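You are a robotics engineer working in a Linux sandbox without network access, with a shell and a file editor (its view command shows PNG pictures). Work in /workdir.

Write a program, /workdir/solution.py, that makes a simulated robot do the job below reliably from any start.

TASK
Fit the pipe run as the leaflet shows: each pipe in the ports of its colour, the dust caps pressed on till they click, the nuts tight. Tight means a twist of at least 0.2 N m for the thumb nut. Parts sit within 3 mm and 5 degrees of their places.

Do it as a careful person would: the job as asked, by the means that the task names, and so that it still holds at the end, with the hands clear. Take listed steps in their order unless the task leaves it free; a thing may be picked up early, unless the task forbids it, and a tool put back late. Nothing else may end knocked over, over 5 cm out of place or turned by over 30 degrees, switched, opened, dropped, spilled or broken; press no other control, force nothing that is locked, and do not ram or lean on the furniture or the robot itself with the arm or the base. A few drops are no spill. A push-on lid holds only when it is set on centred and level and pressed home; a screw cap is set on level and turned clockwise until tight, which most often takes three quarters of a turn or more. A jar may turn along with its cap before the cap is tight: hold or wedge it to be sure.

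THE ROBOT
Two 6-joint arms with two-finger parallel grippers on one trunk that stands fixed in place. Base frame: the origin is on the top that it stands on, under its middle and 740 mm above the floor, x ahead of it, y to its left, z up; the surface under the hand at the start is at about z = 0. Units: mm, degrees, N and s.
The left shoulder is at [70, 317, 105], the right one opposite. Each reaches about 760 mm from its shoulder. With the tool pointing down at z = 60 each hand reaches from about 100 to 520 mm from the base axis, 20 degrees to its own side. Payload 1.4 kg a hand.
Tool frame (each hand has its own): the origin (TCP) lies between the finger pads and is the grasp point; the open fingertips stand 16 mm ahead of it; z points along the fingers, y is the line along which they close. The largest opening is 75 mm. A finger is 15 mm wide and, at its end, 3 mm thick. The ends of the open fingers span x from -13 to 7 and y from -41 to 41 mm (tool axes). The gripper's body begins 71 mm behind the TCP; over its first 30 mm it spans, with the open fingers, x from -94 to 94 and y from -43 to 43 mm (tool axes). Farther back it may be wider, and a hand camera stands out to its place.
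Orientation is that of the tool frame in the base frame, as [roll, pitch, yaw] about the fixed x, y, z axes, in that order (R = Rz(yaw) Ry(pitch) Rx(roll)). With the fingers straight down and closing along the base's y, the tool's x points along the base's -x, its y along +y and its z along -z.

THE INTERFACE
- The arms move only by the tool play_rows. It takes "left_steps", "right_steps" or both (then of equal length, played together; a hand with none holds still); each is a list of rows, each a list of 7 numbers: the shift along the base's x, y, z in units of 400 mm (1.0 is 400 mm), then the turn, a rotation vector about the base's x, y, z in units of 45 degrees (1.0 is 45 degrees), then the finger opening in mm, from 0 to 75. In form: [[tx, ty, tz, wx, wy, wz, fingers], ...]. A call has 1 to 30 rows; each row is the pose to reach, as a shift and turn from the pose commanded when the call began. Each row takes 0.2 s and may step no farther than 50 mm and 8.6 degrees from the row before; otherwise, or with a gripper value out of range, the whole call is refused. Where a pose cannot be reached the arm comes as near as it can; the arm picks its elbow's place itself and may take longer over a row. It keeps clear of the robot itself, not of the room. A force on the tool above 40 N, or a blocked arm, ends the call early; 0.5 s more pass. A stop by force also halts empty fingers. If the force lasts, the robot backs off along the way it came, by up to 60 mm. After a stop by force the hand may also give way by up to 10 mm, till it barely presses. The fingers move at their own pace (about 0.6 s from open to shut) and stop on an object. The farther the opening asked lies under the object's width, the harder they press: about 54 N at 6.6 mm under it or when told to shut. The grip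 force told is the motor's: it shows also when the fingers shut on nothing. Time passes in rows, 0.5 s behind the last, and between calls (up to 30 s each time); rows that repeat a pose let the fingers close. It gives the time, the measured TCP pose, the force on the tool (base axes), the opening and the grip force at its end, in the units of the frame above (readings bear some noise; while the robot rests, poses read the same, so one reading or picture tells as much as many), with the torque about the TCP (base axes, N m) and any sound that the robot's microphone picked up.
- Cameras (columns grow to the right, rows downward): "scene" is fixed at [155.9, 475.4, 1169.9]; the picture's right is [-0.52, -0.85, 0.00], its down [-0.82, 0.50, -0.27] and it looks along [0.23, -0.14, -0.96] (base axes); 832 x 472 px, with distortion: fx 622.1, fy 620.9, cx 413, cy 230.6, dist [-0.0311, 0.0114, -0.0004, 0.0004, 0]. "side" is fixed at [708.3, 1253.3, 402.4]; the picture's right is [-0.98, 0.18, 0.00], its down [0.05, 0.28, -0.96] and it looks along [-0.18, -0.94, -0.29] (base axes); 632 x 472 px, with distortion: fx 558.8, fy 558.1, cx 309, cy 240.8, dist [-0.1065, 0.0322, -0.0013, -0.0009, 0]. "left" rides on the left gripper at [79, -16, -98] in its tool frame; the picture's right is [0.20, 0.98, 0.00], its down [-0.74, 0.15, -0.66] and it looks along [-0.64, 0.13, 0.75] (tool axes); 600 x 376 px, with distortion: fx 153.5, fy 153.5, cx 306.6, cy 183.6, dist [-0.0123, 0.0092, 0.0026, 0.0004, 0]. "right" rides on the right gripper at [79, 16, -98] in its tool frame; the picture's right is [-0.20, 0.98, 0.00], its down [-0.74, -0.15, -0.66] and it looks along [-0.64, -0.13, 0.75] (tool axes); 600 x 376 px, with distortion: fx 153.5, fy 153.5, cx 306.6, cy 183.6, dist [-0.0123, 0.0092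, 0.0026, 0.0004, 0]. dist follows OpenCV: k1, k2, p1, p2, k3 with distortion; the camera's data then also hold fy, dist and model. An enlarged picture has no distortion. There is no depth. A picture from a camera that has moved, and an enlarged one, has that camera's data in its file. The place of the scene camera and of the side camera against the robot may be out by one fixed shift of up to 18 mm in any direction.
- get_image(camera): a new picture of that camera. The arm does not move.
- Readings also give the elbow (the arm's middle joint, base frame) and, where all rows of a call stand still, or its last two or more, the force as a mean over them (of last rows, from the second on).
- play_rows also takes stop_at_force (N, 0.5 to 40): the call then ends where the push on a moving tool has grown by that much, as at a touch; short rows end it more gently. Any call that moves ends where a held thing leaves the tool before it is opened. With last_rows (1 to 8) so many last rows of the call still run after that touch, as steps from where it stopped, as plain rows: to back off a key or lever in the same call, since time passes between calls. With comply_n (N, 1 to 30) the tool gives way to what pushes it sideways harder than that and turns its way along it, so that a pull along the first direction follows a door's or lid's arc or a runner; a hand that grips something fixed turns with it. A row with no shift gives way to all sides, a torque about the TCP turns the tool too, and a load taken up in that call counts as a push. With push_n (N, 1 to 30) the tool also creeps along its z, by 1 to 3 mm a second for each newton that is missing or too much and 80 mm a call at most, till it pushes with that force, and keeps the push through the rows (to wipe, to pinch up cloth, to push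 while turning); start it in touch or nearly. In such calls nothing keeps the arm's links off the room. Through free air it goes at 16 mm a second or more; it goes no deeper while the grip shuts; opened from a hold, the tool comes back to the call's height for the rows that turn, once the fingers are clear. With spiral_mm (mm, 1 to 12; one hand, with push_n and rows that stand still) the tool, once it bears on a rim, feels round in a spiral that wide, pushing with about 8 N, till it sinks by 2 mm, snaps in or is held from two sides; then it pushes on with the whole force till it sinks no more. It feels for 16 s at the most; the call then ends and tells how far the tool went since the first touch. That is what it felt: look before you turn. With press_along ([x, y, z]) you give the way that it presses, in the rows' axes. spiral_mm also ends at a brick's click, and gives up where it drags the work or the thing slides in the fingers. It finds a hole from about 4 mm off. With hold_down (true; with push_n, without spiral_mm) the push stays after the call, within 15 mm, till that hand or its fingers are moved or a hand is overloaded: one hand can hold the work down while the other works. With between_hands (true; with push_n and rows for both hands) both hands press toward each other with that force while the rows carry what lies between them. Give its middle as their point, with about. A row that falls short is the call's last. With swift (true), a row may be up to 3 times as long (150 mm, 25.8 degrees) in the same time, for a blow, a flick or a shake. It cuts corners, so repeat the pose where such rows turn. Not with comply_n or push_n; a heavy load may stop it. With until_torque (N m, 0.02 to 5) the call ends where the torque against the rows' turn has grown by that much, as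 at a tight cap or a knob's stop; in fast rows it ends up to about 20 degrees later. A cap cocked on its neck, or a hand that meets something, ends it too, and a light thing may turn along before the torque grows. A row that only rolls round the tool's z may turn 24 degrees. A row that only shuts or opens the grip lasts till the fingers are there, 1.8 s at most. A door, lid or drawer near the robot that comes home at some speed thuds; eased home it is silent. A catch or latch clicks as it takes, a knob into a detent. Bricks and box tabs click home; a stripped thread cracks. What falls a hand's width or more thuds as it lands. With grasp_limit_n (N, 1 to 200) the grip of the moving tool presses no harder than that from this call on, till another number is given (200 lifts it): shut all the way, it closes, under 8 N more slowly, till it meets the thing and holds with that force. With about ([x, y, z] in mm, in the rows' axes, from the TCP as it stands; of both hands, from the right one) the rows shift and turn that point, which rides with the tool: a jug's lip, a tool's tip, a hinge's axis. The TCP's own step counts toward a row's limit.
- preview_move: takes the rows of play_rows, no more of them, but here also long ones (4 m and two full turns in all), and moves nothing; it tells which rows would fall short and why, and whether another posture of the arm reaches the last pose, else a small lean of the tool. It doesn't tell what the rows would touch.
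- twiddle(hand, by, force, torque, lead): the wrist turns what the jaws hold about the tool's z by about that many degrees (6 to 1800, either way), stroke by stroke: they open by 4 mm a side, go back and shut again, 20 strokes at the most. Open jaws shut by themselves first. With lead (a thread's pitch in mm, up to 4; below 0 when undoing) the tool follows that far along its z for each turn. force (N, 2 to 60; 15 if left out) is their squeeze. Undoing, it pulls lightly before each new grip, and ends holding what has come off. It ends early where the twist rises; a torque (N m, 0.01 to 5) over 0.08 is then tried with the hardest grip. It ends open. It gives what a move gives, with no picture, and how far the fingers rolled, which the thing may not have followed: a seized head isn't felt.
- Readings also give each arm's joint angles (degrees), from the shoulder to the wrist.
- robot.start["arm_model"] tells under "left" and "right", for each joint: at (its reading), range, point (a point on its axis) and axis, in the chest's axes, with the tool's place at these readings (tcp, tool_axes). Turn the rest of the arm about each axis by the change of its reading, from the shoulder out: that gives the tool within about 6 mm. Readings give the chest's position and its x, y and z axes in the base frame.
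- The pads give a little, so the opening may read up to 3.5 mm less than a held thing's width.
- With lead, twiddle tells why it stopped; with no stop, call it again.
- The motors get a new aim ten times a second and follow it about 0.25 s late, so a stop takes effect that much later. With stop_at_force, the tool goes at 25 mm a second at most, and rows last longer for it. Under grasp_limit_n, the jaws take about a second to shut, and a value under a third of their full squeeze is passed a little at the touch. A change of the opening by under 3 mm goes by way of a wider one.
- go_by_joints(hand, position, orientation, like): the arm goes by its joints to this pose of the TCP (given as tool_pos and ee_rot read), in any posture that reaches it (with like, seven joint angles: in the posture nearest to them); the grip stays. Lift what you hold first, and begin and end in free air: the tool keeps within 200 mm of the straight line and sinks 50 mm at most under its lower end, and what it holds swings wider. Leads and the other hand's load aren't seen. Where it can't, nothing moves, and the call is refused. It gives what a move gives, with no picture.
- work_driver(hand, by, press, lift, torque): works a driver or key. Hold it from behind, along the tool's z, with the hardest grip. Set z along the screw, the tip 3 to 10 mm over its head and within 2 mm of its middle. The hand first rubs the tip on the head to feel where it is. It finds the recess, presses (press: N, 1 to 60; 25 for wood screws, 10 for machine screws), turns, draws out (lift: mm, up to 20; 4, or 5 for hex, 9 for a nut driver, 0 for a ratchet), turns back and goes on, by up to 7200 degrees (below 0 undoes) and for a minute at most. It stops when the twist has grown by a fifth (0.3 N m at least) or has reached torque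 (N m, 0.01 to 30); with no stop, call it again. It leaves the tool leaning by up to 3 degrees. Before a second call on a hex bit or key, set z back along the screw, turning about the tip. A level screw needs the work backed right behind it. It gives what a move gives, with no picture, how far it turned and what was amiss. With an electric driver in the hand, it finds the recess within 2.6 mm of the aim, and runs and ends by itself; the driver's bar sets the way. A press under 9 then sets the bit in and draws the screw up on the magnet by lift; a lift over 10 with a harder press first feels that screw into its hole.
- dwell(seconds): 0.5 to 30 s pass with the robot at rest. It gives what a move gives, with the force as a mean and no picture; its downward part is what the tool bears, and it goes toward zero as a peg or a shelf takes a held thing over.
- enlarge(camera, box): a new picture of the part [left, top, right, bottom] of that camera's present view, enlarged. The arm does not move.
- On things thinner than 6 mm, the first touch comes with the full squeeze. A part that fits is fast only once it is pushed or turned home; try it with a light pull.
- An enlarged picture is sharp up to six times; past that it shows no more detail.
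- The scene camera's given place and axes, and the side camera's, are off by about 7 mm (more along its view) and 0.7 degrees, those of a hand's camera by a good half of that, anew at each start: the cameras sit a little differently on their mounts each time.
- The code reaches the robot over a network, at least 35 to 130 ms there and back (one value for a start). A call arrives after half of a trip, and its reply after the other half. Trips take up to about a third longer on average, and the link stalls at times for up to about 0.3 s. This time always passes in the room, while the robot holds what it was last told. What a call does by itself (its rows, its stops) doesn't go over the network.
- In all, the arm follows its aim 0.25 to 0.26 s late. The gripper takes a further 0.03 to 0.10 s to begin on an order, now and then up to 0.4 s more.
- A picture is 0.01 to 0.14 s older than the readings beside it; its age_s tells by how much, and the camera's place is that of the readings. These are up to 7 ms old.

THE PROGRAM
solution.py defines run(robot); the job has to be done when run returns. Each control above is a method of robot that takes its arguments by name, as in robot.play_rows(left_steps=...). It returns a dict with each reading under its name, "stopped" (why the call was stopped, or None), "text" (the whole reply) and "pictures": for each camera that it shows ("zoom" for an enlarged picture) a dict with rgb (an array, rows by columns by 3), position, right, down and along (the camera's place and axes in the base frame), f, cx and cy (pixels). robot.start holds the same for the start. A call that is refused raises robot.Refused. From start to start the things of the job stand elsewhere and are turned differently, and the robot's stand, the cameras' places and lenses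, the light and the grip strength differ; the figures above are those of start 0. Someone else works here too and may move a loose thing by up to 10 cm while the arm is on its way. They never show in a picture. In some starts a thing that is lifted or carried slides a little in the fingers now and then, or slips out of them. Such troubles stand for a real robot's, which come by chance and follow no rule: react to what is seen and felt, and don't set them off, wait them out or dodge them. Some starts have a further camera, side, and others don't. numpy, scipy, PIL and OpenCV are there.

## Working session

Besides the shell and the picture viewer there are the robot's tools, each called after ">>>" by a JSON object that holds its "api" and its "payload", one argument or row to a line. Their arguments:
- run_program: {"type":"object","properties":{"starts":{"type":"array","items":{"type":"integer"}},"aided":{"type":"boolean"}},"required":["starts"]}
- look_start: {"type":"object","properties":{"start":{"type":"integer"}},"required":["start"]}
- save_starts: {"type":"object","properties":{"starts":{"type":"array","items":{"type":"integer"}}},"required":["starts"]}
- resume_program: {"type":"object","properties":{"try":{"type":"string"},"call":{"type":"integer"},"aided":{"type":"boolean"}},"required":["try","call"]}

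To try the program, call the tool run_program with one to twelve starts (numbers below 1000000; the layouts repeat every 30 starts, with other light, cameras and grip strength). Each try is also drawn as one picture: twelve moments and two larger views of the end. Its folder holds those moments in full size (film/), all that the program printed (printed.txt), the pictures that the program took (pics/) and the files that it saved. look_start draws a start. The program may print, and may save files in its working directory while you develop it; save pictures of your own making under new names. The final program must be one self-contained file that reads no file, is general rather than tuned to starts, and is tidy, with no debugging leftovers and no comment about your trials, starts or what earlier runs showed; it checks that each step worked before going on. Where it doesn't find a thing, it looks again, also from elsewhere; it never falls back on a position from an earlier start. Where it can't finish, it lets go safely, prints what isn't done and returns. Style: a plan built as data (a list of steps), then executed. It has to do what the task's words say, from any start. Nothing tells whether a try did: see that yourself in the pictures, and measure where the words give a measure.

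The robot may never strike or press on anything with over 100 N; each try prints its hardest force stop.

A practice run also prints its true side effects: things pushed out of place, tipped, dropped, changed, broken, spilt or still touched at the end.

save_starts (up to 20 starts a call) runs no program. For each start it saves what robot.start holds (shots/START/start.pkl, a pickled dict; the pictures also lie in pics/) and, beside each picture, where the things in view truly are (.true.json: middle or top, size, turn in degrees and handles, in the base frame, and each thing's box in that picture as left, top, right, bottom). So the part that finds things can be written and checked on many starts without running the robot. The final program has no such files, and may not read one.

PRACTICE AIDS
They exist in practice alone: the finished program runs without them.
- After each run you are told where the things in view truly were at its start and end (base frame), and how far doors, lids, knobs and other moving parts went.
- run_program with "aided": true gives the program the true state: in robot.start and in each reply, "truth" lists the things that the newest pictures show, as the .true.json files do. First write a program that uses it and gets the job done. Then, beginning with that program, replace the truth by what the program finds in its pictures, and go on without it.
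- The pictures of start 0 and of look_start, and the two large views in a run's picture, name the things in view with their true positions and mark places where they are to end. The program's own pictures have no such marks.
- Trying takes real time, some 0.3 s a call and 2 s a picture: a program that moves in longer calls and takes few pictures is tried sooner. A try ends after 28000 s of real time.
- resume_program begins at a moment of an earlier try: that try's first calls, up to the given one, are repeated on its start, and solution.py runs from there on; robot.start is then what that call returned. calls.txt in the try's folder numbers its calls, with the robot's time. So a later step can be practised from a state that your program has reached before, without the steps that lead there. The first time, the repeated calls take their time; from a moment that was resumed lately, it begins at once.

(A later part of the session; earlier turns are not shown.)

```bash
cd /workdir && cat src/e_space.py src/f_arm.py
```

```text
# ---------------------------------------------------------------- keeping clear

POLE = [post(-8, 0, 0, 75, 56), Rod((-8, 0, 0), (-110, 0, 800), 34)]
ARM_FOOT = [box((-33, 43), (-105, 105), (0, 63)), post(0, 0, 0, 145, 53)]


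class Obstacles:
    """Boxes and cylinders, from a list of (solids, pose, the berth that they are to be given)."""

    def __init__(self, scene):
        parts = [(T, berth, *solid.bounds()) for solids, T, berth in scene for solid in solids]
        parts = [(T @ inner, half, is_round, berth) for T, berth, inner, half, is_round in parts if half.min() > 0.6]
        self.frames, self.half, self.round, self.berth = (np.array(column) for column in zip(*parts))

    def distances(self, points, rows=slice(None)):
        """From each obstacle to each point."""
        frames, half = self.frames[rows], self.half[rows, None, :]
        local = np.abs((points - frames[:, None, :3, 3]) @ frames[:, :3, :3])
        is_round = self.round[rows]
        local[is_round, :, 0] = np.hypot(local[is_round, :, 0], local[is_round, :, 1])
        local -= half
        local[is_round, :, 1] = -99
        return np.sqrt((np.maximum(local, 0) ** 2).sum(-1)) + np.minimum(local.max(-1), 0) - self.berth[rows, None]

    def gap(self, balls, enough=25.0):
        """The least gap to any of the balls, if under enough."""
        middle = balls[:, :3].mean(0)
        reach = (np.linalg.norm(balls[:, :3] - middle, axis=1) + balls[:, 3]).max()
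        near = np.nonzero(self.distances(middle[None])[:, 0] < reach + enough)[0]
        return min(enough, (self.distances(balls[:, :3], near) - balls[:, 3]).min()) if len(near) else enough


def place_balls(T, balls):
    return np.c_[place(T, balls[:, :3]), balls[:, 3]]


def berth_of(scene, thing):
    """A loose thing is less well known than a fitted one, and a pipe that stands outside the tray topples at a touch."""
    if thing.parent is not None or thing.kind is FIXTURE:
        return 4.0 * (thing.kind is LEAFLET)
    T, trays = thing.where(), [t.where() for t in scene.things if t.kind is TRAY]
    stowed = any((np.abs(place(inv(tray) @ T, thing.kind.tips)[:, :2]) < TRAY.high[:2]).all() for tray in trays)
    return 9.0 if thing.kind.stand and tilt_of(T) < 30 and not stowed else 2.0


class Space:
    """The room that one arm has while the other rests, with its fingers at some opening and perhaps a load between them."""

    def __init__(self, scene, arm, opening, ignore=(), load=None):
        self.arm = arm
        around = [(t.kind.solids, t.where(), berth_of(scene, t)) for t in scene.things if t not in ignore and t.parent is not arm]
        around += [(POLE, np.eye(4), 6.0)]
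        for each in scene.arms:
            around.append((ARM_FOOT, arm_ends(each.hand, each.terms)[0] @ pose(arm_foot(each.hand)), 11.0))
            if each is not arm:
                tool = each.where(each.rest)
                balls = np.vstack([each.link_balls(each.rest), place_balls(tool, gripper_balls(each.hand, 0)[-6:])])
                around += [([post(x, y, z - r, z + r, r) for x, y, z, r in balls], np.eye(4), 20.0),
                           ([box((-94, 12), (-50, 50), (-90, 16))], tool, 20.0)]
        self.obstacles = Obstacles(around)
        self.balls = balls = gripper_balls(arm.hand, opening)
        self.groups = [balls[balls[:, 2] > -20], balls[balls[:, 2] <= -20]] + ([] if load is None else [load])

    def gaps(self, q):
        """The room around the fingers, that around the rest of the arm with its load, and the height over the bench."""
        T, links = self.arm.where(q), self.arm.link_balls(q)
        fingers, *rest = [place_balls(T, balls) for balls in self.groups]
        hand = np.vstack([fingers] + rest)
        own = np.linalg.norm(hand[::3, None, :3] - links[None, :4, :3], axis=-1) - hand[::3, None, 3] - links[:4, 3]
        bulk = min([own.min()] + [self.obstacles.gap(balls) for balls in rest + [links[2:]]])
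        return np.array([self.obstacles.gap(fingers), bulk, (hand[:, 2] - hand[:, 3]).min()])

    def gap(self, q):
        """The room for travel, for which a third of the height over the bench counts."""
        return (self.gaps(q) * (1, 1, 1 / 3)).min() if joint_room(q) > -1 else -99.0

    def open_between(self, a, b, margin):
        steps = self.arm.rows_between(a, b, 22.0, 6.0)[:-1]
        return all(self.gap(q) >= margin for q in steps[len(steps) // 2::-1] + steps[len(steps) // 2 + 1:]) if steps else True

    def gate(self, q):
        """Readings a little above or behind q at which the arm has room all round, or as much as can be had."""
        T, first = self.arm.where(q), self.gap(q)
        best, most = q, first
        for by in (12, 25, 45, 70):
            for other in self.arm.joints(np.array([raised(T, by), backed(T, by)])):
                if most < 16 and self.gap(other) > most + 2 and self.open_between(q, other, first - 1):
                    best, most = other, self.gap(other)
        return best

    def route(self, start, goal):
        """Joint readings to pass on a short way from start to goal that keeps clear of everything."""
        margin = min(14.0, max(2.0, min(self.gap(start), self.gap(goal)) - 1.5))
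        if self.open_between(start, goal, margin):
            return [goal]
        for scatter in (0, 25, 80):
            nodes = [start, goal] + [q for q in self.stopovers(start, goal, scatter) if self.gap(q) >= margin + 4]
            nodes = np.array(nodes)
            lengths = np.linalg.norm((nodes[:, None] - nodes) * (1, 1.3, 1, 0.6, 0.6, 0.3), axis=-1) + 4
            checked = {(0, 1)}
            lengths[0, 1] = lengths[1, 0] = np.inf
            for _ in range(60):
                before = dijkstra(lengths, indices=0, return_predecessors=True)[1]
                if before[1] < 0:
                    break
                way = [1]
                while way[0] != 0:
                    way.insert(0, before[way[0]])
                for i, j in zip(way, way[1:]):
                    if (i, j) not in checked and not self.open_between(nodes[i], nodes[j], margin):
                        lengths[i, j] = lengths[j, i] = np.inf
                        break
                    checked.add((i, j))
                else:
                    return list(nodes[way[1:]])
        raise Trouble(f"no free way for the {self.arm.hand} arm")

    def stopovers(self, start, goal, scatter):
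        """Postures raised above the straight way and drawn in toward the arm's foot, and some at random."""
        hand, found = self.arm.hand, []
        for share in (0.0, 0.5, 1.0):
            q = start + share * (goal - start)
            T, inward = forward(hand, q), -turn((0, 0, q[0]))[:, 0]
            found += [inverse(hand, shifted(T, up * UP + back * inward)) for up in (25, 55, 95, 150) for back in (0, 70, 160)]
            found.append(np.r_[q[0], HOME[1:5], q[5]])
        found = [np.clip(q, JOINT_LOW + 3, JOINT_HIGH - 3) for q in found if np.isfinite(q).all()]
        chance = np.random.default_rng(scatter)
        return found + [found[chance.integers(len(found))] + chance.normal(0, (20, 12, 12, 12, 20, 45)) for _ in range(scatter)]


# ---------------------------------------------------------------- driving an arm

IDLE_LAG, LAG_PER_LOAD = np.array([0.47, 0.42, 0.5, 0.68, 0.58, 0.62]), np.array([0, 0.08, 0.085, 0.15, 0.9, 0])
LAG_BIAS = np.array([0, -0.13, -0.13, 0, 0, 0])
GEAR_PLAY = np.array([0.18, 0.05, 0.02, 0.05, 0.08, 0.05])
JOINT_SPRING = np.radians([80.0, 80.0, 80.0, 25.0, 10.0, 10.0])
HOME = np.array([0.0, -35.0, 110.0, 80.0, 0.0, 0.0])
REST_POSTURES = [np.array([-8.0, 105.0, 80.0, 0.0, 0.0]), HOME[1:]]
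OPEN = 75.0
FAST, SLOW, CREEP = 36.0, 14.0, 6.0


class Trouble(Exception):
    """A step did not go as planned."""


class Slipped(Trouble):
    """A move ended because the held thing did not follow the fingers."""


def friction_lag(q, way):
    """How far each joint trails its aim while it turns this way (from -1 to 1)."""
    return LAG_BIAS + way * (IDLE_LAG + LAG_PER_LOAD * np.abs(weight_torques(q)))


class Arm:
    """Moves one arm along paths of joint readings, with commands that lead each joint by its friction's lag."""

    def __init__(self, robot, hand):
        self.robot, self.hand = robot, hand
        self.terms, self.parent, self.gain = ARM_TERMS.copy(), None, np.ones(3)
        self.lens = Picture(robot.start["pictures"][hand])
        self.q = self.aim = self.rest = joints_of(hand, robot.start[hand + "_joint angles"])
        self.grip, self.sounds, self.bad_postures = OPEN, [], []
        self.read(robot.start)
        self.last_look = self.where()

    def where(self, q=None):
        """The true pose of the tool, as far as it is known."""
        q = self.q if q is None else q
        before, behind = arm_ends(self.hand, self.terms)
        return before @ forward(self.hand, q + joint_errors(q, self.terms)) @ behind

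    def camera(self, q=None):
        mount = self.terms[MOUNT]
        return self.where(q) @ shifted(camera_mount(self.hand), mount[:3]) @ pose(R=turn(mount[3:]))

    def joints(self, T):
        """The readings at which the tool truly has this pose, or each of a stack of poses."""
        before, behind = arm_ends(self.hand, self.terms)
        q = inverse(self.hand, inv(before) @ T @ inv(behind))
        return q - joint_errors(q - joint_errors(q, self.terms), self.terms)

    def nearest(self, T, q):
        """Readings near q and within the joints' range that bring the tool to this place, turned as nearly right as may be."""
        exact = self.joints(T)
        if (exact > JOINT_LOW).all() and (exact < JOINT_HIGH).all():
            return exact
        best = least_squares(lambda q: nudge_of(inv(T) @ self.where(q)) * (1, 1, 1, 0.2, 0.2, 0.2),
                             np.clip(q, JOINT_LOW + 1, JOINT_HIGH - 1), bounds=(JOINT_LOW + 0.5, JOINT_HIGH - 0.5), max_nfev=20)
        if np.linalg.norm(best.fun) > 2.5:
            raise Trouble(f"the {self.hand} arm cannot go straight on")
        return best.x

    def link_balls(self, q):
        """Balls along the upper arm (the first four), the forearm and the wrist with its motor."""
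        _, places, axes = chain(self.hand, q)
        places[5] += MOTOR_OUT * axes[4]
        _, shoulder, elbow, knuckle, wrist, motor = place(arm_ends(self.hand, self.terms)[0], places)
        balls = [(*(shoulder + share * (elbow - shoulder)), 42) for share in (0.2, 0.4, 0.6, 0.8)]
        balls += [(*(elbow + share * (knuckle - elbow)), 52 if share in (0, 1) else 42) for share in (0, 0.25, 0.5, 0.75, 1)]
        return np.array(balls + [(*wrist, 42), (*motor, 48)])

    def solids(self, q=None):
        """The arm as a list of (solids, pose), for what it hides."""
        q = self.q if q is None else q
        _, (foot, shoulder, elbow, knuckle, wrist, _), axes = chain(self.hand, q)
        links = [Rod(shoulder, elbow, 40), Rod(elbow, knuckle, 40), Rod(knuckle, wrist, 36), Rod(wrist, wrist + 1.6 * MOTOR_OUT * axes[4], 36)]
        x, y, _ = foot
        stand = [box((x - 38, x + 38), (y - 102, y + 102), (0, 4)), post(x, y, 0, 65, 40), post(x, y, 65, 150, 56)]
        return [(links + stand, arm_ends(self.hand, self.terms)[0]), (gripper_solids(self.width), self.where(q))]

    def read(self, reply):
        name = self.hand + "_"
        turned = Rotation.from_euler("xyz", reply[name + "ee_rot"], degrees=True).as_matrix()
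        motors = joints_of(self.hand, reply[name + "joint angles"])
        again = inverse(self.hand, pose(reply[name + "tool_pos"], turned))
        if np.abs(again - motors).max() < 0.4:
            motors = (motors + again) / 2
        self.q = np.clip(self.q, motors - GEAR_PLAY, motors + GEAR_PLAY)
        self.width, self.squeeze = max(0.0, reply[name + "grip_width"]), reply[name + "grasp_force"]
        self.force = np.array(reply[name + "force"])
        self.sounds += [line for line in reply.get("text", "").splitlines() if line.startswith("heard")]

    def anchor(self):
        """Makes the commanded pose known, by commanding the present one outright."""
        aim = np.clip(self.q, JOINT_LOW + 1, JOINT_HIGH - 1)
        T = forward(self.hand, aim)
        angles = Rotation.from_matrix(T[:3, :3]).as_euler("xyz", degrees=True)
        self.aim = aim
        try:
            self.read(self.robot.go_by_joints(hand=self.hand, position=list(T[:3, 3]), orientation=list(angles)))
        except self.robot.Refused:
            dbg("ANCHOR REFUSED")  #dbg
            self.play([aim])

    def play(self, aims):
        aims = [np.clip(aim, JOINT_LOW, JOINT_HIGH) for aim in aims]
        aims = [q for a, b in zip([self.aim] + aims, aims) for q in self.rows_between(a, b, 46.0, 8.3)]
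        for first in range(0, len(aims), 30):
            origin, rows = forward(self.hand, self.aim), []
            for aim in aims[first:first + 30]:
                T = forward(self.hand, aim)
                rows.append([*(T[:3, 3] - origin[:3, 3]) / 400, *turn_of(T[:3, :3] @ origin[:3, :3].T) / 45, self.grip])
            try:
                reply = self.robot.play_rows(**{self.hand + "_steps": rows})
            except self.robot.Refused as refusal:
                raise Trouble(f"a move of the {self.hand} arm was refused: {refusal}") from None
            self.aim = aim
            self.read(reply)
            dbg_play(self, reply)  #dbg
            if reply["stopped"] or "out of reach" in reply["text"]:
                dbg("STOPPED", reply["stopped"], self.force, self.width, [l[-110:] for l in reply["text"].splitlines() if "out of reach" in l])  #dbg
                self.anchor()
                why = reply["stopped"] or "would meet" in reply["text"] and "it came too near the robot itself"
                if why:
                    raise (Slipped if "left the tool" in why else Trouble)(f"the {self.hand} arm was stopped: {why}")

    def rows_between(self, a, b, stride, swing):
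        """Even steps from a to b, none of which shifts the tool by more than stride or turns it by more than swing."""
        rates = np.array([jacobian(self.hand, q) @ (b - a) for q in (a, (a + b) / 2, b)])
        shift, turned = (np.linalg.norm(part, axis=1).max() for part in (rates[:, :3], rates[:, 3:]))
        count = int(max(1, np.ceil(max(shift / stride, turned / swing, np.abs(b - a).max() / swing))))
        return [a + (b - a) * (k + 1) / count for k in range(count)]

    def follow(self, path, stride=FAST, swing=None):
        """Goes through the joint readings of path, by at most stride mm and swing degrees a row."""
        aims, last, lead = [], self.q, self.eased(0.9)
        for point in path:
            moving = np.abs(point - last) > 0.12
            lead = np.where(moving, friction_lag(point, np.sign(point - last)), lead)
            point = np.where(moving, point, last)
            aims += [q + lead for q in self.rows_between(last, point, stride, swing or min(7.0, stride / 3))]
            aims += aims[-1:] * (stride > 20)
            self.q, last = np.where(np.abs(point - last) > 1, point - lead, self.q), point
        self.play(aims + aims[-1:])
        if stride > 20 and np.abs(self.q - last).max() > 4:
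            self.anchor()
            raise Trouble(f"the {self.hand} arm fell short")

    def eased(self, share):
        """The joints' present lag, cut down to this share of what friction can hold."""
        return np.clip(self.aim - self.q, friction_lag(self.q, -share), friction_lag(self.q, share))

    def glide(self, *poses, stride=SLOW):
        """Takes the tool along straight lines through these poses."""
        path = [self.q]
        for start, end in zip((self.where(),) + poses, poses):
            way = nudge_of(inv(start) @ end)
            count = int(np.linalg.norm(way[:3]) / 18) + 1
            for k in range(count):
                path.append(self.nearest(start @ nudge(way * (k + 1) / count), path[-1]))
        self.follow(path[1:], stride)

    def draw_back(self, by):
        """Takes the tool back along its fingers, or else upward."""
        try:
            self.glide(backed(self.where(), by))
        except Trouble:
            self.glide(raised(self.where(), by))

    def trim(self, change):
        """Turns the joints by these small angles, and eases the pull on those that are to stay."""
        lag, way = self.aim - self.q, np.sign(change)
        lead = np.where(way * lag > way * friction_lag(self.q, 0.6 * way), lag, friction_lag(self.q, 0.75 * way))
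        aim = self.q + np.where(np.abs(change) > 0.04, change + lead, self.eased(0.6))
        self.play([(self.aim + 2 * aim) / 3, aim, aim])

    def lead_for(self, push=0.0, twist=0.0):
        """How far each joint's aim must lead for the tool to push down (N) and to twist clockwise (N m) that hard."""
        rates = jacobian(self.hand, self.q)
        return -(np.degrees(rates[2]) / 1000 * push + rates[5] * twist) / JOINT_SPRING

    def bear(self, push=0.0, twist=0.0):
        """Pushes and twists from where the tool is, on top of what the joints' friction takes."""
        lead = self.lead_for(push, twist)
        aim = self.q + lead + friction_lag(self.q, 0.8 * np.clip(lead / 0.4, -1, 1))
        self.play([(2 * self.aim + aim) / 3, (self.aim + 2 * aim) / 3, aim, aim])

    def push(self):
        """About how hard the tool pushes down, by how far the shoulder trails its aim."""
        return (self.aim - self.q - friction_lag(self.q, 1.0))[1] / self.lead_for(1.0)[1]

    def twist(self):
        """About how hard the tool twists clockwise, by how far the last joint trails its aim."""
        return (self.aim - self.q - friction_lag(self.q, -1.0))[5] / self.lead_for(0.0, 1.0)[5]

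        self.grip = float(np.clip(opening, 0, OPEN))
        self.play([self.aim] * 3)

    def picture(self, window=(0, 0, 600, 376)):
        picture = Picture(self.robot.enlarge(camera=self.hand, box=[int(v) for v in window])["pictures"]["zoom"])
        dbg_picture(picture)  #dbg
        return picture

    def window(self, points, margin=6.0):
        """The part of the camera's view that holds those of these points that it can see."""
        uv = self.lens.pixels(place(inv(self.camera()), points))
        uv = uv[self.lens.inside(uv, -10)]
        if not len(uv):
            raise Trouble(f"the {self.hand} camera cannot see the place")
        low, high, size = uv.min(0) - margin, uv.max(0) + margin, self.lens.size
        extent = size * np.clip(((high - low) / size).max(), 1 / 6, 1)
        corner = np.clip((low + high - extent) / 2, 0, size - extent)
        return np.r_[corner, corner + extent].round()
```

```bash
cd /workdir && cat src/g_see.py src/h_plan.py
```

```text
# ---------------------------------------------------------------- looking

SCAN_POSTURES = np.array([(-25, 85, 85, 45, -100), (-25, 85, 85, -45, 100)], float)
QUARTERS = [(0, 0, 300, 188), (300, 0, 600, 188), (0, 188, 300, 376), (300, 188, 600, 376)]
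FINGER_WINDOW = (210, 120, 410, 246)


def resting_spread(kind, shift, yaw):
    """How a thing that stands on the bench may lie about its upright pose. A pipe may stand on the tray or astride the plate."""
    if kind.stand:
        return spread_of(shift, shift, 8, 2.5, 4, yaw)
    return spread_of(shift, shift, 0.3, 0.1, 0.1, 0.01 if kind.round else yaw)


class Lookout:
    """Moves the arms about and looks at things with the hand cameras."""

    def __init__(self, robot, kinds):
        self.arms = [Arm(robot, hand) for hand in SIDE]
        self.scene = Scene(self.arms)
        self.fixture, self.tray, self.leaflet = (Thing(kind, np.eye(4)) for kind in (FIXTURE, TRAY, LEAFLET))
        self.parts = [Thing(kind, np.eye(4)) for kind in kinds]

    def held_by(self, arm):
        return next((thing for thing in self.scene.things if thing.parent is arm), None)

    def travel(self, arm, q):
        """Takes the arm to these readings by a free way, once the other arm is at rest."""
        for other in self.arms:
            if other is not arm and np.abs(other.q - other.rest).max() > 3:
                self.travel(other, other.rest)
        held = self.held_by(arm)
        load = None if held is None else place_balls(held.pose, held.kind.balls)
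        space = Space(self.scene, arm, arm.width, load=load)
        out, into = space.gate(arm.q), space.gate(q)
        way = space.route(out, into)
        if out is not arm.q:
            arm.follow([out], SLOW)
        arm.follow(way)
        if into is not q:
            arm.follow([q], SLOW)

    def share_of(self, arm, picture, points, colour, but=None):
        """How far the picture shows this colour at those of the points that nothing hides, and how many of them these are."""
        camera = arm.camera()
        uv, rays = picture.pixels(place(inv(camera), points)), points - camera[:3, 3]
        depth = cast(self.scene.in_view(arm, but), camera[:3, 3], unit(rays))[0]
        seen = picture.inside(uv) & (depth > np.linalg.norm(rays, axis=1) - 3)
        like = likeness(sample(picture.rgb, uv[None])[0] * arm.gain, colour)
        return (like * seen).sum() / max(1, seen.sum()), seen.mean()

    def shows(self, arm, picture, thing, T):
        """Whether the thing's colour fills its outline at this pose, and ends there."""
        kind = thing.kind
        if kind.colour is None:
            return True
        for colour in np.outer(kind.shades, kind.colour):
            within, around = (self.share_of(arm, picture, kind.lifted(T, p), colour, thing) for p in (kind.inner, kind.outer))
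            dbg("shows", kind.name, within, around)  #dbg
            if within[1] > 0.3 and within[0] - around[0] > 0.3:
                return True
        return False

    def snap(self, arm, thing, points=None):
        """A close picture of the thing, or of these points, wide enough for what is uncertain."""
        self.scene.drift(arm)
        H = self.scene.sensitivity(arm, thing)
        slack = 2 + 2 * np.sqrt(np.trace((H @ self.scene.cover @ H.T)[:3, :3]) / 3)
        return arm.picture(arm.window(thing.kind.around(thing.where(), slack) if points is None else points))

    def correct(self, arm, thing, picture, least=0.4, sure=0.0):
        """Corrects what is known by how the picture shows the thing, and tells whether it does.

        The edges' support must reach least. Where it is less than sure, the colour must be right too."""
        fit = self.scene.measure(arm, thing, picture)
        seen = fit.support >= least and fit.count >= 8 and (fit.support >= sure or self.shows(arm, picture, thing, fit.pose))
        dbg_fit("correct", self, arm, thing, [picture], fit, seen)  #dbg
        if seen:
            self.scene.accept(arm, thing, fit)
        return seen

    def check_camera(self, arm):
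        """Finds how the camera sits on its mount, from the fingers' outline."""
        for opening in (OPEN, 20.0):
            arm.set_grip(opening)
            fingers = Thing(Kind("fingers", gripper_solids(arm.width)), np.eye(4), arm)
            if not self.correct(arm, fingers, arm.picture(FINGER_WINDOW), 0.3):
                raise Trouble(f"the {arm.hand} camera does not show the fingers")

    def wide_view(self, arm, windows):
        self.scene.drift(arm)
        pictures = [arm.picture(window) for window in windows]
        gains = [gain for gain in (picture.white_gain() for picture in pictures) if gain is not None]
        if gains:
            arm.gain = np.median(gains, 0)
        return pictures

    def sightings(self, arm, pictures, kind, count):
        """Poses at which a thing of this kind seems to stand, leaving out what is known to be something else."""
        beneath = (FIXTURE, TRAY, ROOM) if kind.stand else (ROOM,)
        known = [(t.kind.solids, t.where()) for t in self.scene.things if t.kind not in beneath and (t.kind is not kind or t.parent)]
        masks = [p.uncovered(arm.camera(), known + self.scene.robot_solids(arm)) for p in pictures]
        return match_pattern(pictures, masks, arm.camera(), arm.gain, kind, count)

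    def identify(self, arm, thing, T):
        """Looks closely at a pose where the thing seems to stand, and notes it there if it does."""
        kind = thing.kind
        picture = arm.picture(arm.window(kind.around(T, 14)))
        views = [self.scene.view(arm, picture)]
        spread = resting_spread(kind, 4, 2.5) + spread_of(0, 0, 1, 0.3, 0.3, 0) * (60 if kind is FIXTURE else 6)
        if kind is FIXTURE:
            fits = [fit_body(views, kind.solids, T @ half, spread) for half in kind.turns]
            colours = [self.port_colours(arm, picture, fit.pose) for fit in fits]
            fit, seen = fits[np.argmax(colours)], max(colours) > 0.1 + 2 * min(colours)
        else:
            fit = fit_body(views, kind.solids, T, spread)
            seen = self.shows(arm, picture, thing, fit.pose)
        seen = seen and fit.support > 0.4 and fit.count > 10
        dbg_fit("identify", self, arm, thing, [picture], fit, seen, T)  #dbg
        if seen:
            upright = flat_pose(*fit.pose[:2, 3], kind.stand, yaw_of(fit.pose))
            self.scene.put(thing, upright, None, resting_spread(kind, 40, 10))
            self.scene.accept(arm, thing, self.scene.measure(arm, thing, picture, start=fit.pose))
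        return seen

    def port_colours(self, arm, picture, T):
        """How well the rings around the ports have their colours with the plate at this pose."""
        shares = []
        for colour, (x, y) in PORTS.items():
            points = np.vstack([np.c_[ring(9.4) + (end * x, y), np.full(12, PORT_TOP + 0.3)] for end in (-1, 1)])
            shares.append(self.share_of(arm, picture, place(T, points), RGB[colour])[0])
        dbg("ports", np.array(shares))  #dbg
        return np.mean(shares)

    def find_fixture(self):
        """Looks all round with the arms drawn in, since the walls are not known until the base plate is."""
        starts = [arm.q[0] for arm in self.arms]
        for swing in (0, -45, 45, -90, 90):
            for arm, start in zip(self.arms, starts):
                for posture in SCAN_POSTURES:
                    arm.follow([np.r_[np.clip(start + swing * SIDE[arm.hand], -120, 120), posture]])
                    arm.rest = arm.q
                    pictures = self.wide_view(arm, [(0, 0, 600, 376)])
                    if any(self.identify(arm, self.fixture, T) for T in self.sightings(arm, pictures, FIXTURE, 2)):
                        return
        raise Trouble("the base plate was not found")

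    def get_bearings(self):
        for arm in self.arms:
            arm.anchor()
            arm.follow([np.r_[arm.q[0], HOME[1:]]])
            arm.rest = arm.q
            self.check_camera(arm)
        self.find_fixture()
        leaning = carry_over(inv(pose(R=LEAFLET_PLACE[:3, :3])))
        self.scene.put(Thing(ROOM, np.eye(4)), np.eye(4), self.fixture, np.zeros((6, 6)))
        self.scene.put(self.tray, TRAY_PLACE, self.fixture, spread_of(5, 5, 0.3, 0.1, 0.1, 1))
        self.scene.put(self.leaflet, LEAFLET_PLACE, self.fixture, leaning @ spread_of(28, 16, 1, 0.7, 0.1, 4) @ leaning.T)
        for arm in self.arms:
            space = Space(self.scene, arm, OPEN)
            rest = max((np.r_[outward * SIDE[arm.hand], posture] for posture in REST_POSTURES for outward in (90, 60, 120)), key=space.gap)
            arm.follow(space.route(arm.q, rest))
            arm.rest = rest

    def viewpoints(self, points):
        """Free scanning postures of both arms, each with how well it shows each of the points and in which quarter."""
        tall = [(t.kind.solids, t.where()) for t in (self.leaflet,)]
        found = []
        for arm in self.arms:
            space = Space(self.scene, arm, arm.width)
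            for q in (np.r_[base, posture] for base in range(-100, 101, 25) for posture in SCAN_POSTURES):
                if space.gap(q) > 20:
                    camera = arm.camera(q)
                    uv, rays = arm.lens.pixels(place(inv(camera), points)), points - camera[:3, 3]
                    free = arm.lens.uncovered(camera, tall + self.scene.robot_solids(arm, q))
                    free = sample(cv2.erode(free, np.ones((13, 13)), borderValue=0), uv[None])[0]
                    quality = free * np.clip((-unit(rays)[:, 2] - 0.55) / 0.3, 0, 1)
                    found.append((arm, q, quality, (uv[:, 0] > 300) + 2 * (uv[:, 1] > 188)))
        return found

    def on_bench(self, T):
        x, y, _ = place(inv(self.fixture.where()), T[:3, 3])
        return np.abs(BENCH_AREA - (x, y)).sum(1).min() < 30

    def spot(self, arm, pictures):
        """Finds those of the missing parts that these pictures show."""
        for kind in dict.fromkeys(part.kind for part in sorted(self.missing(), key=lambda part: -part.kind.high[0])):
            alike = [part for part in self.parts if part.kind is kind]
            poses = [T for T in self.sightings(arm, pictures, kind, len(alike) + 2) if self.on_bench(T)]
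            known = [part.where()[:2, 3] for part in alike if part in self.scene.things]
            pairs = sorted((np.linalg.norm(T[:2, 3] - at), i, j) for i, T in enumerate(poses) for j, at in enumerate(known))
            matched = {}
            for distance, i, j in pairs:
                if distance < 40 and i not in matched and j not in matched.values():
                    matched[i] = j
            for i, T in enumerate(poses):
                wanted = [part for part in alike if part not in self.scene.things]
                if wanted and i not in matched:
                    self.identify(arm, wanted[0], T)

    def missing(self):
        return [part for part in self.parts if part not in self.scene.things]

    def forget(self, part):
        part.pose, part.parent = part.where(), None
        if part in self.scene.things:
            self.scene.drop(part)

    def survey(self, near=None, views=16, doubtful=()):
        """Looks over the bench from one viewpoint after another, first around near, until no part is missing or doubtful."""
        points = place(self.fixture.where(), np.c_[BENCH_AREA, np.full(len(BENCH_AREA), 10.0)])
        centre, reach = (self.fixture.where()[:2, 3], 500) if near is None else (near[:2], 90)
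        need = 0.002 + np.exp(-0.5 * (np.linalg.norm(points[:, :2] - centre, axis=1) / reach) ** 2)
        options = self.viewpoints(points)
        for _ in range(min(views, len(options))):
            if not self.missing() and not doubtful:
                break
            gains = [need @ quality / (250 + np.abs(q - arm.q).max()) for arm, q, quality, _ in options]
            arm, q, quality, quarter = options.pop(int(np.argmax(gains)))
            self.travel(arm, q)
            for part in doubtful:
                self.forget(part)
            doubtful = ()
            self.check_furniture(arm)
            worth = np.bincount(quarter, need * quality, 4)
            self.spot(arm, self.wide_view(arm, [window for window, w in zip(QUARTERS, worth) if w >= 0.06 * worth.max()]))
            need *= 1 - 0.85 * quality

    def check_furniture(self, arm):
        """Takes a bearing on the base plate, and on the tray and the leaflet the first time that they show well."""
        free = arm.lens.uncovered(arm.camera(), self.scene.robot_solids(arm))
        for thing in (self.fixture, self.tray, self.leaflet):
            uv = arm.lens.pixels(place(inv(arm.camera()), thing.kind.around(thing.where(), 0)))
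            if not thing.fitted and sample(free, uv[None]).mean() > 0.6:
                thing.fitted = self.correct(arm, thing, self.snap(arm, thing)) and thing is not self.fixture


# ---------------------------------------------------------------- choosing how to take a thing and where to put it

SIDE_ROOM, LET_GO = 7.0, 4.5
LOOK_FROM, LOOK_CLOSE, LIFT, HOVER = 50.0, 20.0, 28.0, 18.0
LONGEST_STROKE, STROKE_STEP = 195.0, 7.5


class Holds:
    """Every way in which one arm could hold a thing at one pose: a cost for each turn of the thing and each grip.

    The hand must be able to go up by rise, to draw back by back and to turn the thing by rolls.
    Whether there is room for that is checked only on demand."""

    def __init__(self, space, kind, grips, T, rise=LIFT, back=LOOK_FROM, usable=True, rolls=()):
        self.space, self.poses = space, T @ kind.turns
        self.tools = self.poses[:, None] @ grips
        stages = [self.tools, backed(self.tools, back / 2), backed(self.tools, back), raised(self.tools, rise / 2),
                  raised(self.tools, rise)] + [self.poses[:, None] @ flat_pose(0, 0, 0, roll) @ grips for roll in rolls]
        self.joints = space.arm.joints(np.array(stages))
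        room = joint_room(self.joints).min(0)
        steady = np.abs(self.joints - self.joints[0]).max((0, -1)) < 90
        reach = np.linalg.norm(self.tools[..., :2, 3] - arm_foot(space.arm.hand)[:2], axis=-1)
        cost = np.maximum(0, 12 - room) / 4 + (reach / 400) ** 2 + np.abs(self.joints[0, ..., 5]) / 200
        self.cost = np.where((room > 1.5) & steady & usable, cost, np.inf)
        self.checked = np.zeros(self.cost.shape, bool)

    def check(self, grip):
        """Adds the cost of a tight fit to the best turn for this grip, and tells whether that had been done before."""
        at = self.cost[:, grip].argmin(), grip
        if self.checked[at]:
            return True
        self.checked[at], least = True, np.inf
        for q in self.joints[(slice(None),) + at]:
            gaps = self.space.gaps(q) * (1, 1, 3)
            least = min(least, gaps.min())
            if (gaps + BULK_ALLOWANCE).min() < 0.5:
                least = -np.inf
                break
        self.cost[at] += 0.7 * max(0.0, 7 - least) + 2 * max(0.0, -least)
        return False


class Carry:
    """One arm takes a thing from where it lies and brings it to a pose."""

    def __init__(self, thing, start, end, limit=np.inf):
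        self.thing, self.arm, self.cost, kind = thing, start.space.arm, np.inf, thing.kind
        while True:
            total = kind.grip_costs + start.cost.min(0) + end.cost.min(0)
            best = total.argmin()
            if total[best] >= limit:
                return
            if start.check(best) and end.check(best):
                self.cost, self.grip = total[best], kind.grips[best]
                self.turn, self.goal = kind.turns[start.cost[:, best].argmin()], end.poses[end.cost[:, best].argmin()]
                return


def free_spots(space, fixture, kind, count):
    """Some upright poses on the bench with room all round."""
    chance, found = np.random.default_rng(count), []
    points = place(fixture.where(), np.c_[BENCH_AREA, np.zeros(len(BENCH_AREA))])
    reach = np.min([np.linalg.norm(points - arm_foot(hand), axis=1) for hand in SIDE], 0)
    points = points[(reach > 170) & (reach < 470) & (BENCH_AREA[:, 1] > -270)]
    for x, y, _ in points[chance.integers(len(points), size=8 * count)]:
        T = flat_pose(x, y, kind.stand, chance.uniform(0, 180))
        if len(found) < count and space.obstacles.gap(place_balls(T, kind.balls)) > 18:
            found.append(T)
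    return found


def spot_for_held(scene, fixture, thing):
    """The best pose on the bench at which the arm can set the thing down, held as it is."""
    space, best, least = Space(scene, thing.parent, thing.kind.width + 2 * SIDE_ROOM, thing), None, np.inf
    for T in free_spots(space, fixture, thing.kind, 120):
        holds = Holds(space, thing.kind, inv(thing.pose)[None], T)
        way = np.linalg.norm(T[:3, 3] - thing.where()[:3, 3]) / 200
        while holds.cost.min() + way < least:
            if holds.check(0):
                best, least = holds.poses[holds.cost.argmin()], holds.cost.min() + way
    if best is None:
        raise Trouble(f"no room to set the {thing.kind.name} down")
    return best


class Planner:
    """Finds the best way to bring one thing to its seat: straight there, or by way of a free spot on the bench."""

    def __init__(self, scene, fixture, thing, seat):
        self.fixture, self.thing, self.kind = fixture, thing, thing.kind
        self.open = [Space(scene, arm, thing.kind.width + 2 * SIDE_ROOM, thing) for arm in scene.arms]
        narrow = [Space(scene, arm, thing.kind.width + 2 * LET_GO, thing) for arm in scene.arms]
        self.starts = self.holds_at(thing.where())
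        self.ends = [Holds(space, self.kind, self.kind.grips, fixture.where() @ seat.pose, seat.rise + HOVER, LIFT,
                           self.kind.square, seat.rolls) for space in narrow]
        self.direct = self.cheapest(self.starts, self.ends)

    def holds_at(self, T):
        return [Holds(space, self.kind, self.kind.grips, T) for space in self.open]

    def cheapest(self, starts, ends, limit=np.inf):
        return min((Carry(self.thing, start, end, limit) for start, end in zip(starts, ends)), key=lambda carry: carry.cost)

    def relay(self):
        """The first of two carries by way of a free spot, or None where that is no better than going straight."""
        first, limit = None, self.direct.cost - 7
        for count in (60, 240):
            if limit < 4 or (count > 60 and np.isfinite(limit)):
                break
            for T in free_spots(self.open[0], self.fixture, self.kind, count):
                between = self.holds_at(T)
                onward = self.cheapest(between, self.ends, limit - 1)
                there = self.cheapest(self.starts, between, limit - onward.cost) if onward.cost < limit else onward
                if there.cost + onward.cost < limit:
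                    first, limit = there, there.cost + onward.cost
        return first


def best_carry(scene, fixture, things, seat):
    """The carry to do now with one of these things, and whether it ends at the seat."""
    for planner in sorted((Planner(scene, fixture, thing, seat) for thing in things), key=lambda p: p.direct.cost):
        relay = planner.relay()
        dbg("plan", planner.kind.name, "direct", planner.direct.arm.hand, planner.direct.cost, "relay", relay and (relay.arm.hand, relay.cost))  #dbg
        if relay or np.isfinite(planner.direct.cost):
            return relay or planner.direct, relay is None
    raise Trouble(f"no way found to bring the {things[0].kind.name} to its place")


def best_stroke(space, kind, centre):
    """The tool's poses along the longest clockwise stroke, leaning little, that turns a nut at this pose, and its worth."""
    circle, best, most = centre @ np.array([flat_pose(0, 0, 0, -yaw) for yaw in np.arange(0, 360, STROKE_STEP)]), None, 0.0
    for grip_pose, cost in sorted(zip(kind.grips, kind.grip_costs), key=lambda each: each[1]):
        if most >= LONGEST_STROKE / (1 + cost / 3):
            break
        joints = space.arm.joints(circle @ grip_pose)
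        free = np.array([joint_room(q) > 5 and space.gaps(q).min() > 3 for q in joints])
        onward = free & np.roll(free, -1) & (np.abs(np.roll(joints, -1, 0) - joints).max(1) < 20)
        behind = space.arm.joints(backed(circle @ grip_pose, LIFT))
        for first in np.nonzero(joint_room(behind) > 2)[0]:
            steps = min(np.argmin(np.r_[np.roll(onward, -first), False]), int(LONGEST_STROKE / STROKE_STEP))
            if steps * STROKE_STEP / (1 + cost / 3) > most and space.gaps(behind[first]).min() > 3:
                best, most = np.roll(circle, -first, 0)[:steps + 1] @ grip_pose, steps * STROKE_STEP / (1 + cost / 3)
    return best, most


class Seat:
    """Where a part ends up on the base plate, from how far above that it is guided, and what turns it needs room for."""

    def __init__(self, part, x, y, z, yaw, top, rolls=()):
        self.kind, self.pose, self.rolls = KINDS[part], flat_pose(x, y, z, yaw), rolls
        self.rise = top - place(self.pose, self.kind.tips)[0, 2]


BLOCK_SEAT = {"black": PEDESTAL_TOP, "brown": PEDESTAL_TOP + 18, "cream": PEDESTAL_TOP + 42}
NUT_SEAT = BLOCK_SEAT["cream"] + BLOCK_HEIGHT["cream"]
CORNERS = [(-1, 1), (1, 1), (-1, -1), (1, -1)]


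def cap_seats():
    return [Seat("cap", sx * NIPPLE[0], sy * NIPPLE[1], PORT_TOP, 0, NIPPLE_TOP) for sx, sy in CORNERS]


def block_seats(colour):
    return [Seat(colour, x, 0, BLOCK_SEAT[colour], 90, STUD_TOP) for x in (-STUD[0], STUD[0])]


def pipe_seats(*colours):
    return [Seat(c, 0, PORTS[c][1], PORT_FLOOR + pipe_height(c), 0, PORT_TOP) for c in colours]


def nut_seats():
    return [Seat("nut", sx * STUD[0], sy * STUD[1], NUT_SEAT, 0, STUD_TOP, (-30, -60)) for sx, sy in CORNERS]
```

```bash
cd /workdir && sed -n 1,240p src/i_skills.py
```

```text
# ---------------------------------------------------------------- handling the parts

PADS = np.array([(0.0, -6.0, 9.0), (0.0, 6.0, 9.0)])
JOINT_COARSENESS = np.array([30, 0.3, 4, 0.3, 0.3, 0.1])
SEARCH = np.array([(0, 0), (0, 0), (0, 1.5), (0, -1.5), (1.5, 0), (-1.5, 0), (0, 3), (0, -3), (2.2, 1.5), (-2.2, -1.5)])
THREAD_LENGTH, THREAD_PITCH, TIGHT = 7.0, 1.25, 0.65


class Lost(Trouble):
    """A thing is not where it was believed to be."""


def close_in(arm, errors, weight):
    """One small move that lessens errors(q), rows of x, y and z in mm, made with the joints that are best at it."""
    now = errors(arm.q)
    rates = np.stack([(errors(arm.q + 0.1 * joint) - now) / 0.1 for joint in np.eye(6)], -1)
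    A, b = (rates * np.array(weight)[:, None]).reshape(-1, 6), -(now * weight).ravel()
    arm.trim(np.linalg.solve(A.T @ A + np.diag(JOINT_COARSENESS ** 2), A.T @ b))


def squared(kind, held):
    """A thing's pose in the tool once the pads have turned its sides flat against them. A pipe stays as it is."""
    if kind.stand:
        return held
    flat = np.cross(held[:3, 1], (0.0, 1.0, 0.0))
    swing = turn(np.degrees(np.arcsin(np.linalg.norm(flat))) * unit(flat) * np.sign(held[1, 1]))
    return pose(PADS.mean(0), swing) @ pose(-PADS.mean(0)) @ held


class Handling:
    """One carry as it is done: the arm takes the thing, and sets it down or guides it onto its seat."""

    def __init__(self, lookout, carry):
        self.lookout, self.scene, self.fixture = lookout, lookout.scene, lookout.fixture
        self.carry, self.arm, self.thing, self.kind = carry, carry.arm, carry.thing, carry.thing.kind
        self.planned = squared(self.kind, inv(carry.grip))
        self.goal, self.rise = inv(self.fixture.where()) @ carry.goal @ carry.grip @ self.planned, 0.0

    def grasp_pose(self):
        return self.thing.where() @ self.carry.turn @ self.carry.grip

    def sight(self, shift):
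        """Looks at the loose thing, which may have been moved by about this much."""
        slack = resting_spread(self.kind, shift, shift / 2) * (1 if self.kind.round else 9, 1, 0.1, 0.3, 0.1, 1)
        self.scene.loosen(self.thing, slack)
        pictures = [self.lookout.snap(self.arm, self.thing)]
        if not self.lookout.correct(self.arm, self.thing, pictures, 0.35, 0.7 if self.kind.stand else 0.52):
            raise Lost(f"the {self.kind.name} is not where it was")

    def pick_up(self):
        arm = self.arm
        arm.set_grip(self.kind.width + 2 * SIDE_ROOM)
        self.lookout.travel(arm, arm.joints(backed(self.grasp_pose(), LOOK_FROM)))
        for _ in range(3):
            self.sight(3.0)
            if np.linalg.norm(backed(self.grasp_pose(), LOOK_FROM)[:3, 3] - arm.where()[:3, 3]) < 8:
                break
            arm.glide(backed(self.grasp_pose(), LOOK_FROM))
        arm.glide(backed(self.grasp_pose(), LOOK_CLOSE))
        self.sight(0.4)
        self.grasp(self.grasp_pose(), self.carry.grip)
        arm.glide(raised(arm.where(), LIFT), stride=CREEP)

    def reach(self, tool):
        """Brings the open fingers to this pose, from behind it."""
        arm, behind = self.arm, backed(tool, LOOK_CLOSE)
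        if np.linalg.norm(behind[:3, 3] - arm.where()[:3, 3]) > 6:
            arm.glide(behind, stride=8)
        for _ in range(3):
            if np.abs(place(inv(tool) @ arm.where(), PADS.mean(0))[:2]).max() > 2.5:
                close_in(arm, lambda q: place(arm.where(q), PADS) - place(behind, PADS), (0.7, 0.7, 0.7))
        arm.glide(backed(tool, 0.6 * LOOK_CLOSE), backed(tool, 1.0), stride=8)
        for _ in range(5):
            miss = (place(arm.where(), PADS) - place(tool, PADS)).mean(0)
            dbg("grasp miss", miss, "push", arm.push())  #dbg
            if abs(miss[2]) < 1.2 and np.linalg.norm(miss) < 2.2 or arm.push() > 6:
                break
            close_in(arm, lambda q: place(arm.where(q), PADS) - place(tool, PADS), (0.7, 0.7, 0.7))
        if np.linalg.norm(miss) > 4:
            raise Trouble(f"something is in the way of the fingers at the {self.kind.name}")

    def grasp(self, tool, grip_pose):
        arm, kind = self.arm, self.kind
        self.reach(tool)
        off = nudge_of(inv(arm.where()) @ tool) * (1, 0, 1, kind.stand > 0, 1, 0)
        arm.set_grip(0)
        dbg("closed", arm.width, arm.squeeze, "off", off)  #dbg
        if not self.holding():
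            raise Lost(f"the fingers missed the {kind.name}")
        self.scene.put(self.thing, nudge(off) @ squared(kind, inv(grip_pose)), arm, np.zeros((6, 6)))
        self.scene.loosen(self.thing, self.play_in_grip(1.0, 1.2) + spread_of(0, 0, 0, 0.6 * (kind.stand > 0), 0, 0))

    def holding(self):
        return abs(self.arm.width - self.kind.width + 1) < 3.5 and self.arm.squeeze > 8

    def play_in_grip(self, shift, swing):
        """The spread of a thing that may have slid this far between the pads, and swung about the closing line."""
        to_thing = carry_over(inv(self.thing.pose) @ pose(PADS.mean(0)))
        return to_thing @ spread_of(shift, 0.3, 0.8 * shift, 0.5, swing, 0.5) @ to_thing.T

    def check_hold(self):
        """Looks at how the thing sits in the fingers, and tells whether it has slid."""
        arm, thing, before = self.arm, self.thing, self.thing.where()
        if not self.holding():
            raise Lost(f"the {self.kind.name} slipped out")
        picture = self.lookout.snap(arm, thing, thing.kind.around(before, 8))
        fits = []
        for slack in ((3, 3), (7, 12)):
            if not fits or fits[0].support < 0.55:
                loose = self.play_in_grip(*slack) + spread_of(0, 0, 0, (slack[1] - 3) * (self.kind.stand > 0), 0, 0)
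                fits.append(fit_body([self.scene.view(arm, picture, thing)], self.kind.solids, before, loose))
        fit = fits[-1] if fits[-1].support > fits[0].support + 0.05 else fits[0]
        moves = place(fit.pose, self.kind.tips) - place(before, self.kind.tips)
        across = np.linalg.norm(np.cross(moves, unit(place(before, self.kind.tips) - arm.camera()[:3, 3])), axis=1).max()
        slid = fit.support > 0.3 and across > 1.5
        dbg("hold", "across", across, "sup", fit.support, nudge_of(inv(before) @ fit.pose), "SLID" * int(slid))  #dbg
        if slid:
            self.scene.put(thing, inv(arm.where()) @ fit.pose, arm, self.play_in_grip(2, 2))
        self.lookout.correct(arm, thing, picture, 0.25)
        return slid

    def check_reach(self):
        """Makes sure that the thing, as it now sits in the fingers, is held well and can be brought to its goal."""
        off = nudge_of(pose(-PADS.mean(0)) @ self.thing.pose @ inv(self.planned) @ pose(PADS.mean(0)))
        space = Space(self.scene, self.arm, self.kind.width + 4, self.thing)
        ends = self.arm.joints(np.array([self.tool_at(0), self.tool_at(self.rise + HOVER)]))
        dbg("off plan", off, "room", joint_room(ends), "gap", space.gaps(ends[0]) if joint_room(ends[0]) > -9 else None)  #dbg
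        loosely = off[2] > 5 or self.kind.round and abs(off[0]) > 5
        if loosely or joint_room(ends).min() < -2 or (space.gaps(ends[0]) + BULK_ALLOWANCE).min() < -1.5:
            raise Trouble(f"the {self.kind.name} sits badly in the fingers")

    def misses(self, q=None):
        """How far each tip of the held thing lies from where it is to end, in the goal's axes."""
        return place(inv(self.fixture.where() @ self.goal) @ self.arm.where(q) @ self.thing.pose, self.kind.tips) - self.kind.tips

    def height(self):
        return self.misses()[:, 2].max()

    def tool_at(self, height, yaw=0.0):
        return self.fixture.where() @ self.goal @ flat_pose(0, 0, height, yaw) @ inv(self.thing.pose)

    def sight_fixture(self, points):
        return self.lookout.correct(self.arm, self.fixture, self.lookout.snap(self.arm, self.fixture, points), 0.3)

    def take_aim(self):
        """Looks at the held thing and at its seat."""
        if self.check_hold():
            self.check_reach()
        points = np.vstack([self.kind.around(self.fixture.where() @ self.goal, 45), self.kind.around(self.thing.where(), 5)])
        if not self.sight_fixture(points) and not self.sight_fixture(None):
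            raise Trouble("the base plate does not show where it should")

    def step_to(self, height, aside=0.0):
        wanted = np.c_[aside + np.zeros((len(self.kind.tips), 2)), np.full(len(self.kind.tips), height)]
        close_in(self.arm, lambda q: self.misses(q) - wanted, (1.0, 1.0, 0.5))
        dbg("step", height, "miss", self.misses().ravel(), "lag", self.arm.aim - self.arm.q, "F", self.arm.force, "push", self.arm.push())  #dbg

    def line_up(self, aside):
        """Brings the tips just over their holes or pins, or this far beside them."""
        for _ in range(3):
            misses = self.misses()
            if np.abs(misses[:, :2]).max() > 5 or np.abs(misses[:, 2] - self.rise - 6).max() > 5.5:
                self.arm.glide(self.tool_at(self.rise + 7), stride=CREEP)
                self.take_aim()
        for _ in range(6):
            misses = self.misses()
            if np.abs(misses[:, :2] - aside).max() < 0.4 and np.abs(misses[:, 2] - self.rise - 2.5).max() < 2:
                break
            self.step_to(np.clip(misses[:, 2].mean(), self.rise + 2, self.rise + 3), aside)

    def sink(self, height, aside, force):
        """Lowers the thing by small steps until it is down to this height or bears on something with this force."""
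        for _ in range(14):
            before = self.misses()[:, 2].mean()
            self.step_to(before - 2, aside)
            if self.height() < height or self.arm.push() > force and self.misses()[:, 2].mean() > before - 1:
                break

    def enter(self, seat, attempt):
        """Brings the thing over its seat, and tries there and then beside there, until the attempt finds no tip blocked."""
        self.rise, blocked = seat.rise, np.ones(len(self.kind.tips), bool)
        self.check_hold()
        self.check_reach()
        self.lookout.travel(self.arm, self.arm.joints(self.tool_at(self.rise + HOVER)))
        self.take_aim()
        for x, y in sorted(SEARCH, key=lambda by: np.hypot(by[0] * (2.2 if self.kind.stand else 1.0), by[1])):
            aside = np.c_[x + 0 * blocked, y * blocked]
            self.line_up(aside)
            blocked = attempt(aside)
            if not blocked.any():
                return
            dbg("ON RIM", x, y, self.misses().ravel())  #dbg
            self.withdraw(7)
            self.take_aim()
        raise Trouble(f"the {self.kind.name} does not go on")

    def slip_in(self, aside):
        """Lowers the tips into their holes or over their pins, and tells which of them are blocked."""
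        self.sink(self.rise - (5 if self.kind.round else 7), aside, 4.5)
        if not self.kind.round:
            self.check_hold()
        misses = self.misses()
        return (misses[:, 2] > self.rise - 4) | (np.linalg.norm(misses[:, :2], axis=1) > 4.5)

    def withdraw(self, clear):
        """Lifts the held thing until its tips are this far above their holes or pins."""
        for _ in range(8):
            misses = self.misses()
            if misses[:, 2].min() > self.rise + clear - 3 or np.abs(misses[:, :2]).max() > 15:
                break
            self.arm.glide(self.tool_at(min(self.rise + clear, misses[:, 2].mean() + 20)), stride=CREEP)

    def lower(self):
        """Slides the thing down its guides to just above its seat."""
        stalls = 0
        while self.height() > 7:
            before = self.height()
            self.arm.glide(self.tool_at(max(2.0, before - 20)), stride=CREEP)
            dbg("lower", self.misses().ravel(), "push", self.arm.push())  #dbg
            stalls += self.height() > before - 2
            if stalls > 3:
                raise Trouble(f"the {self.kind.name} jams")

    def clicked(self):
        return any("snap" in sound or "click" in sound for sound in self.arm.sounds)

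    def press(self, forces, done):
        for force in forces:
            self.arm.bear(force)
            dbg("press", force, self.misses().ravel(), "F", self.arm.force, "push", self.arm.push(), self.arm.sounds)  #dbg
            if done():
                break

    def let_go(self, above=0.0):
        self.scene.put(self.thing, raised(self.goal, above), self.fixture, spread_of(0.4, 0.4, 0.7, 0.3, 0.3, 0.3))
        self.arm.bear(0)
        self.arm.set_grip(self.kind.width + 2 * LET_GO)
```

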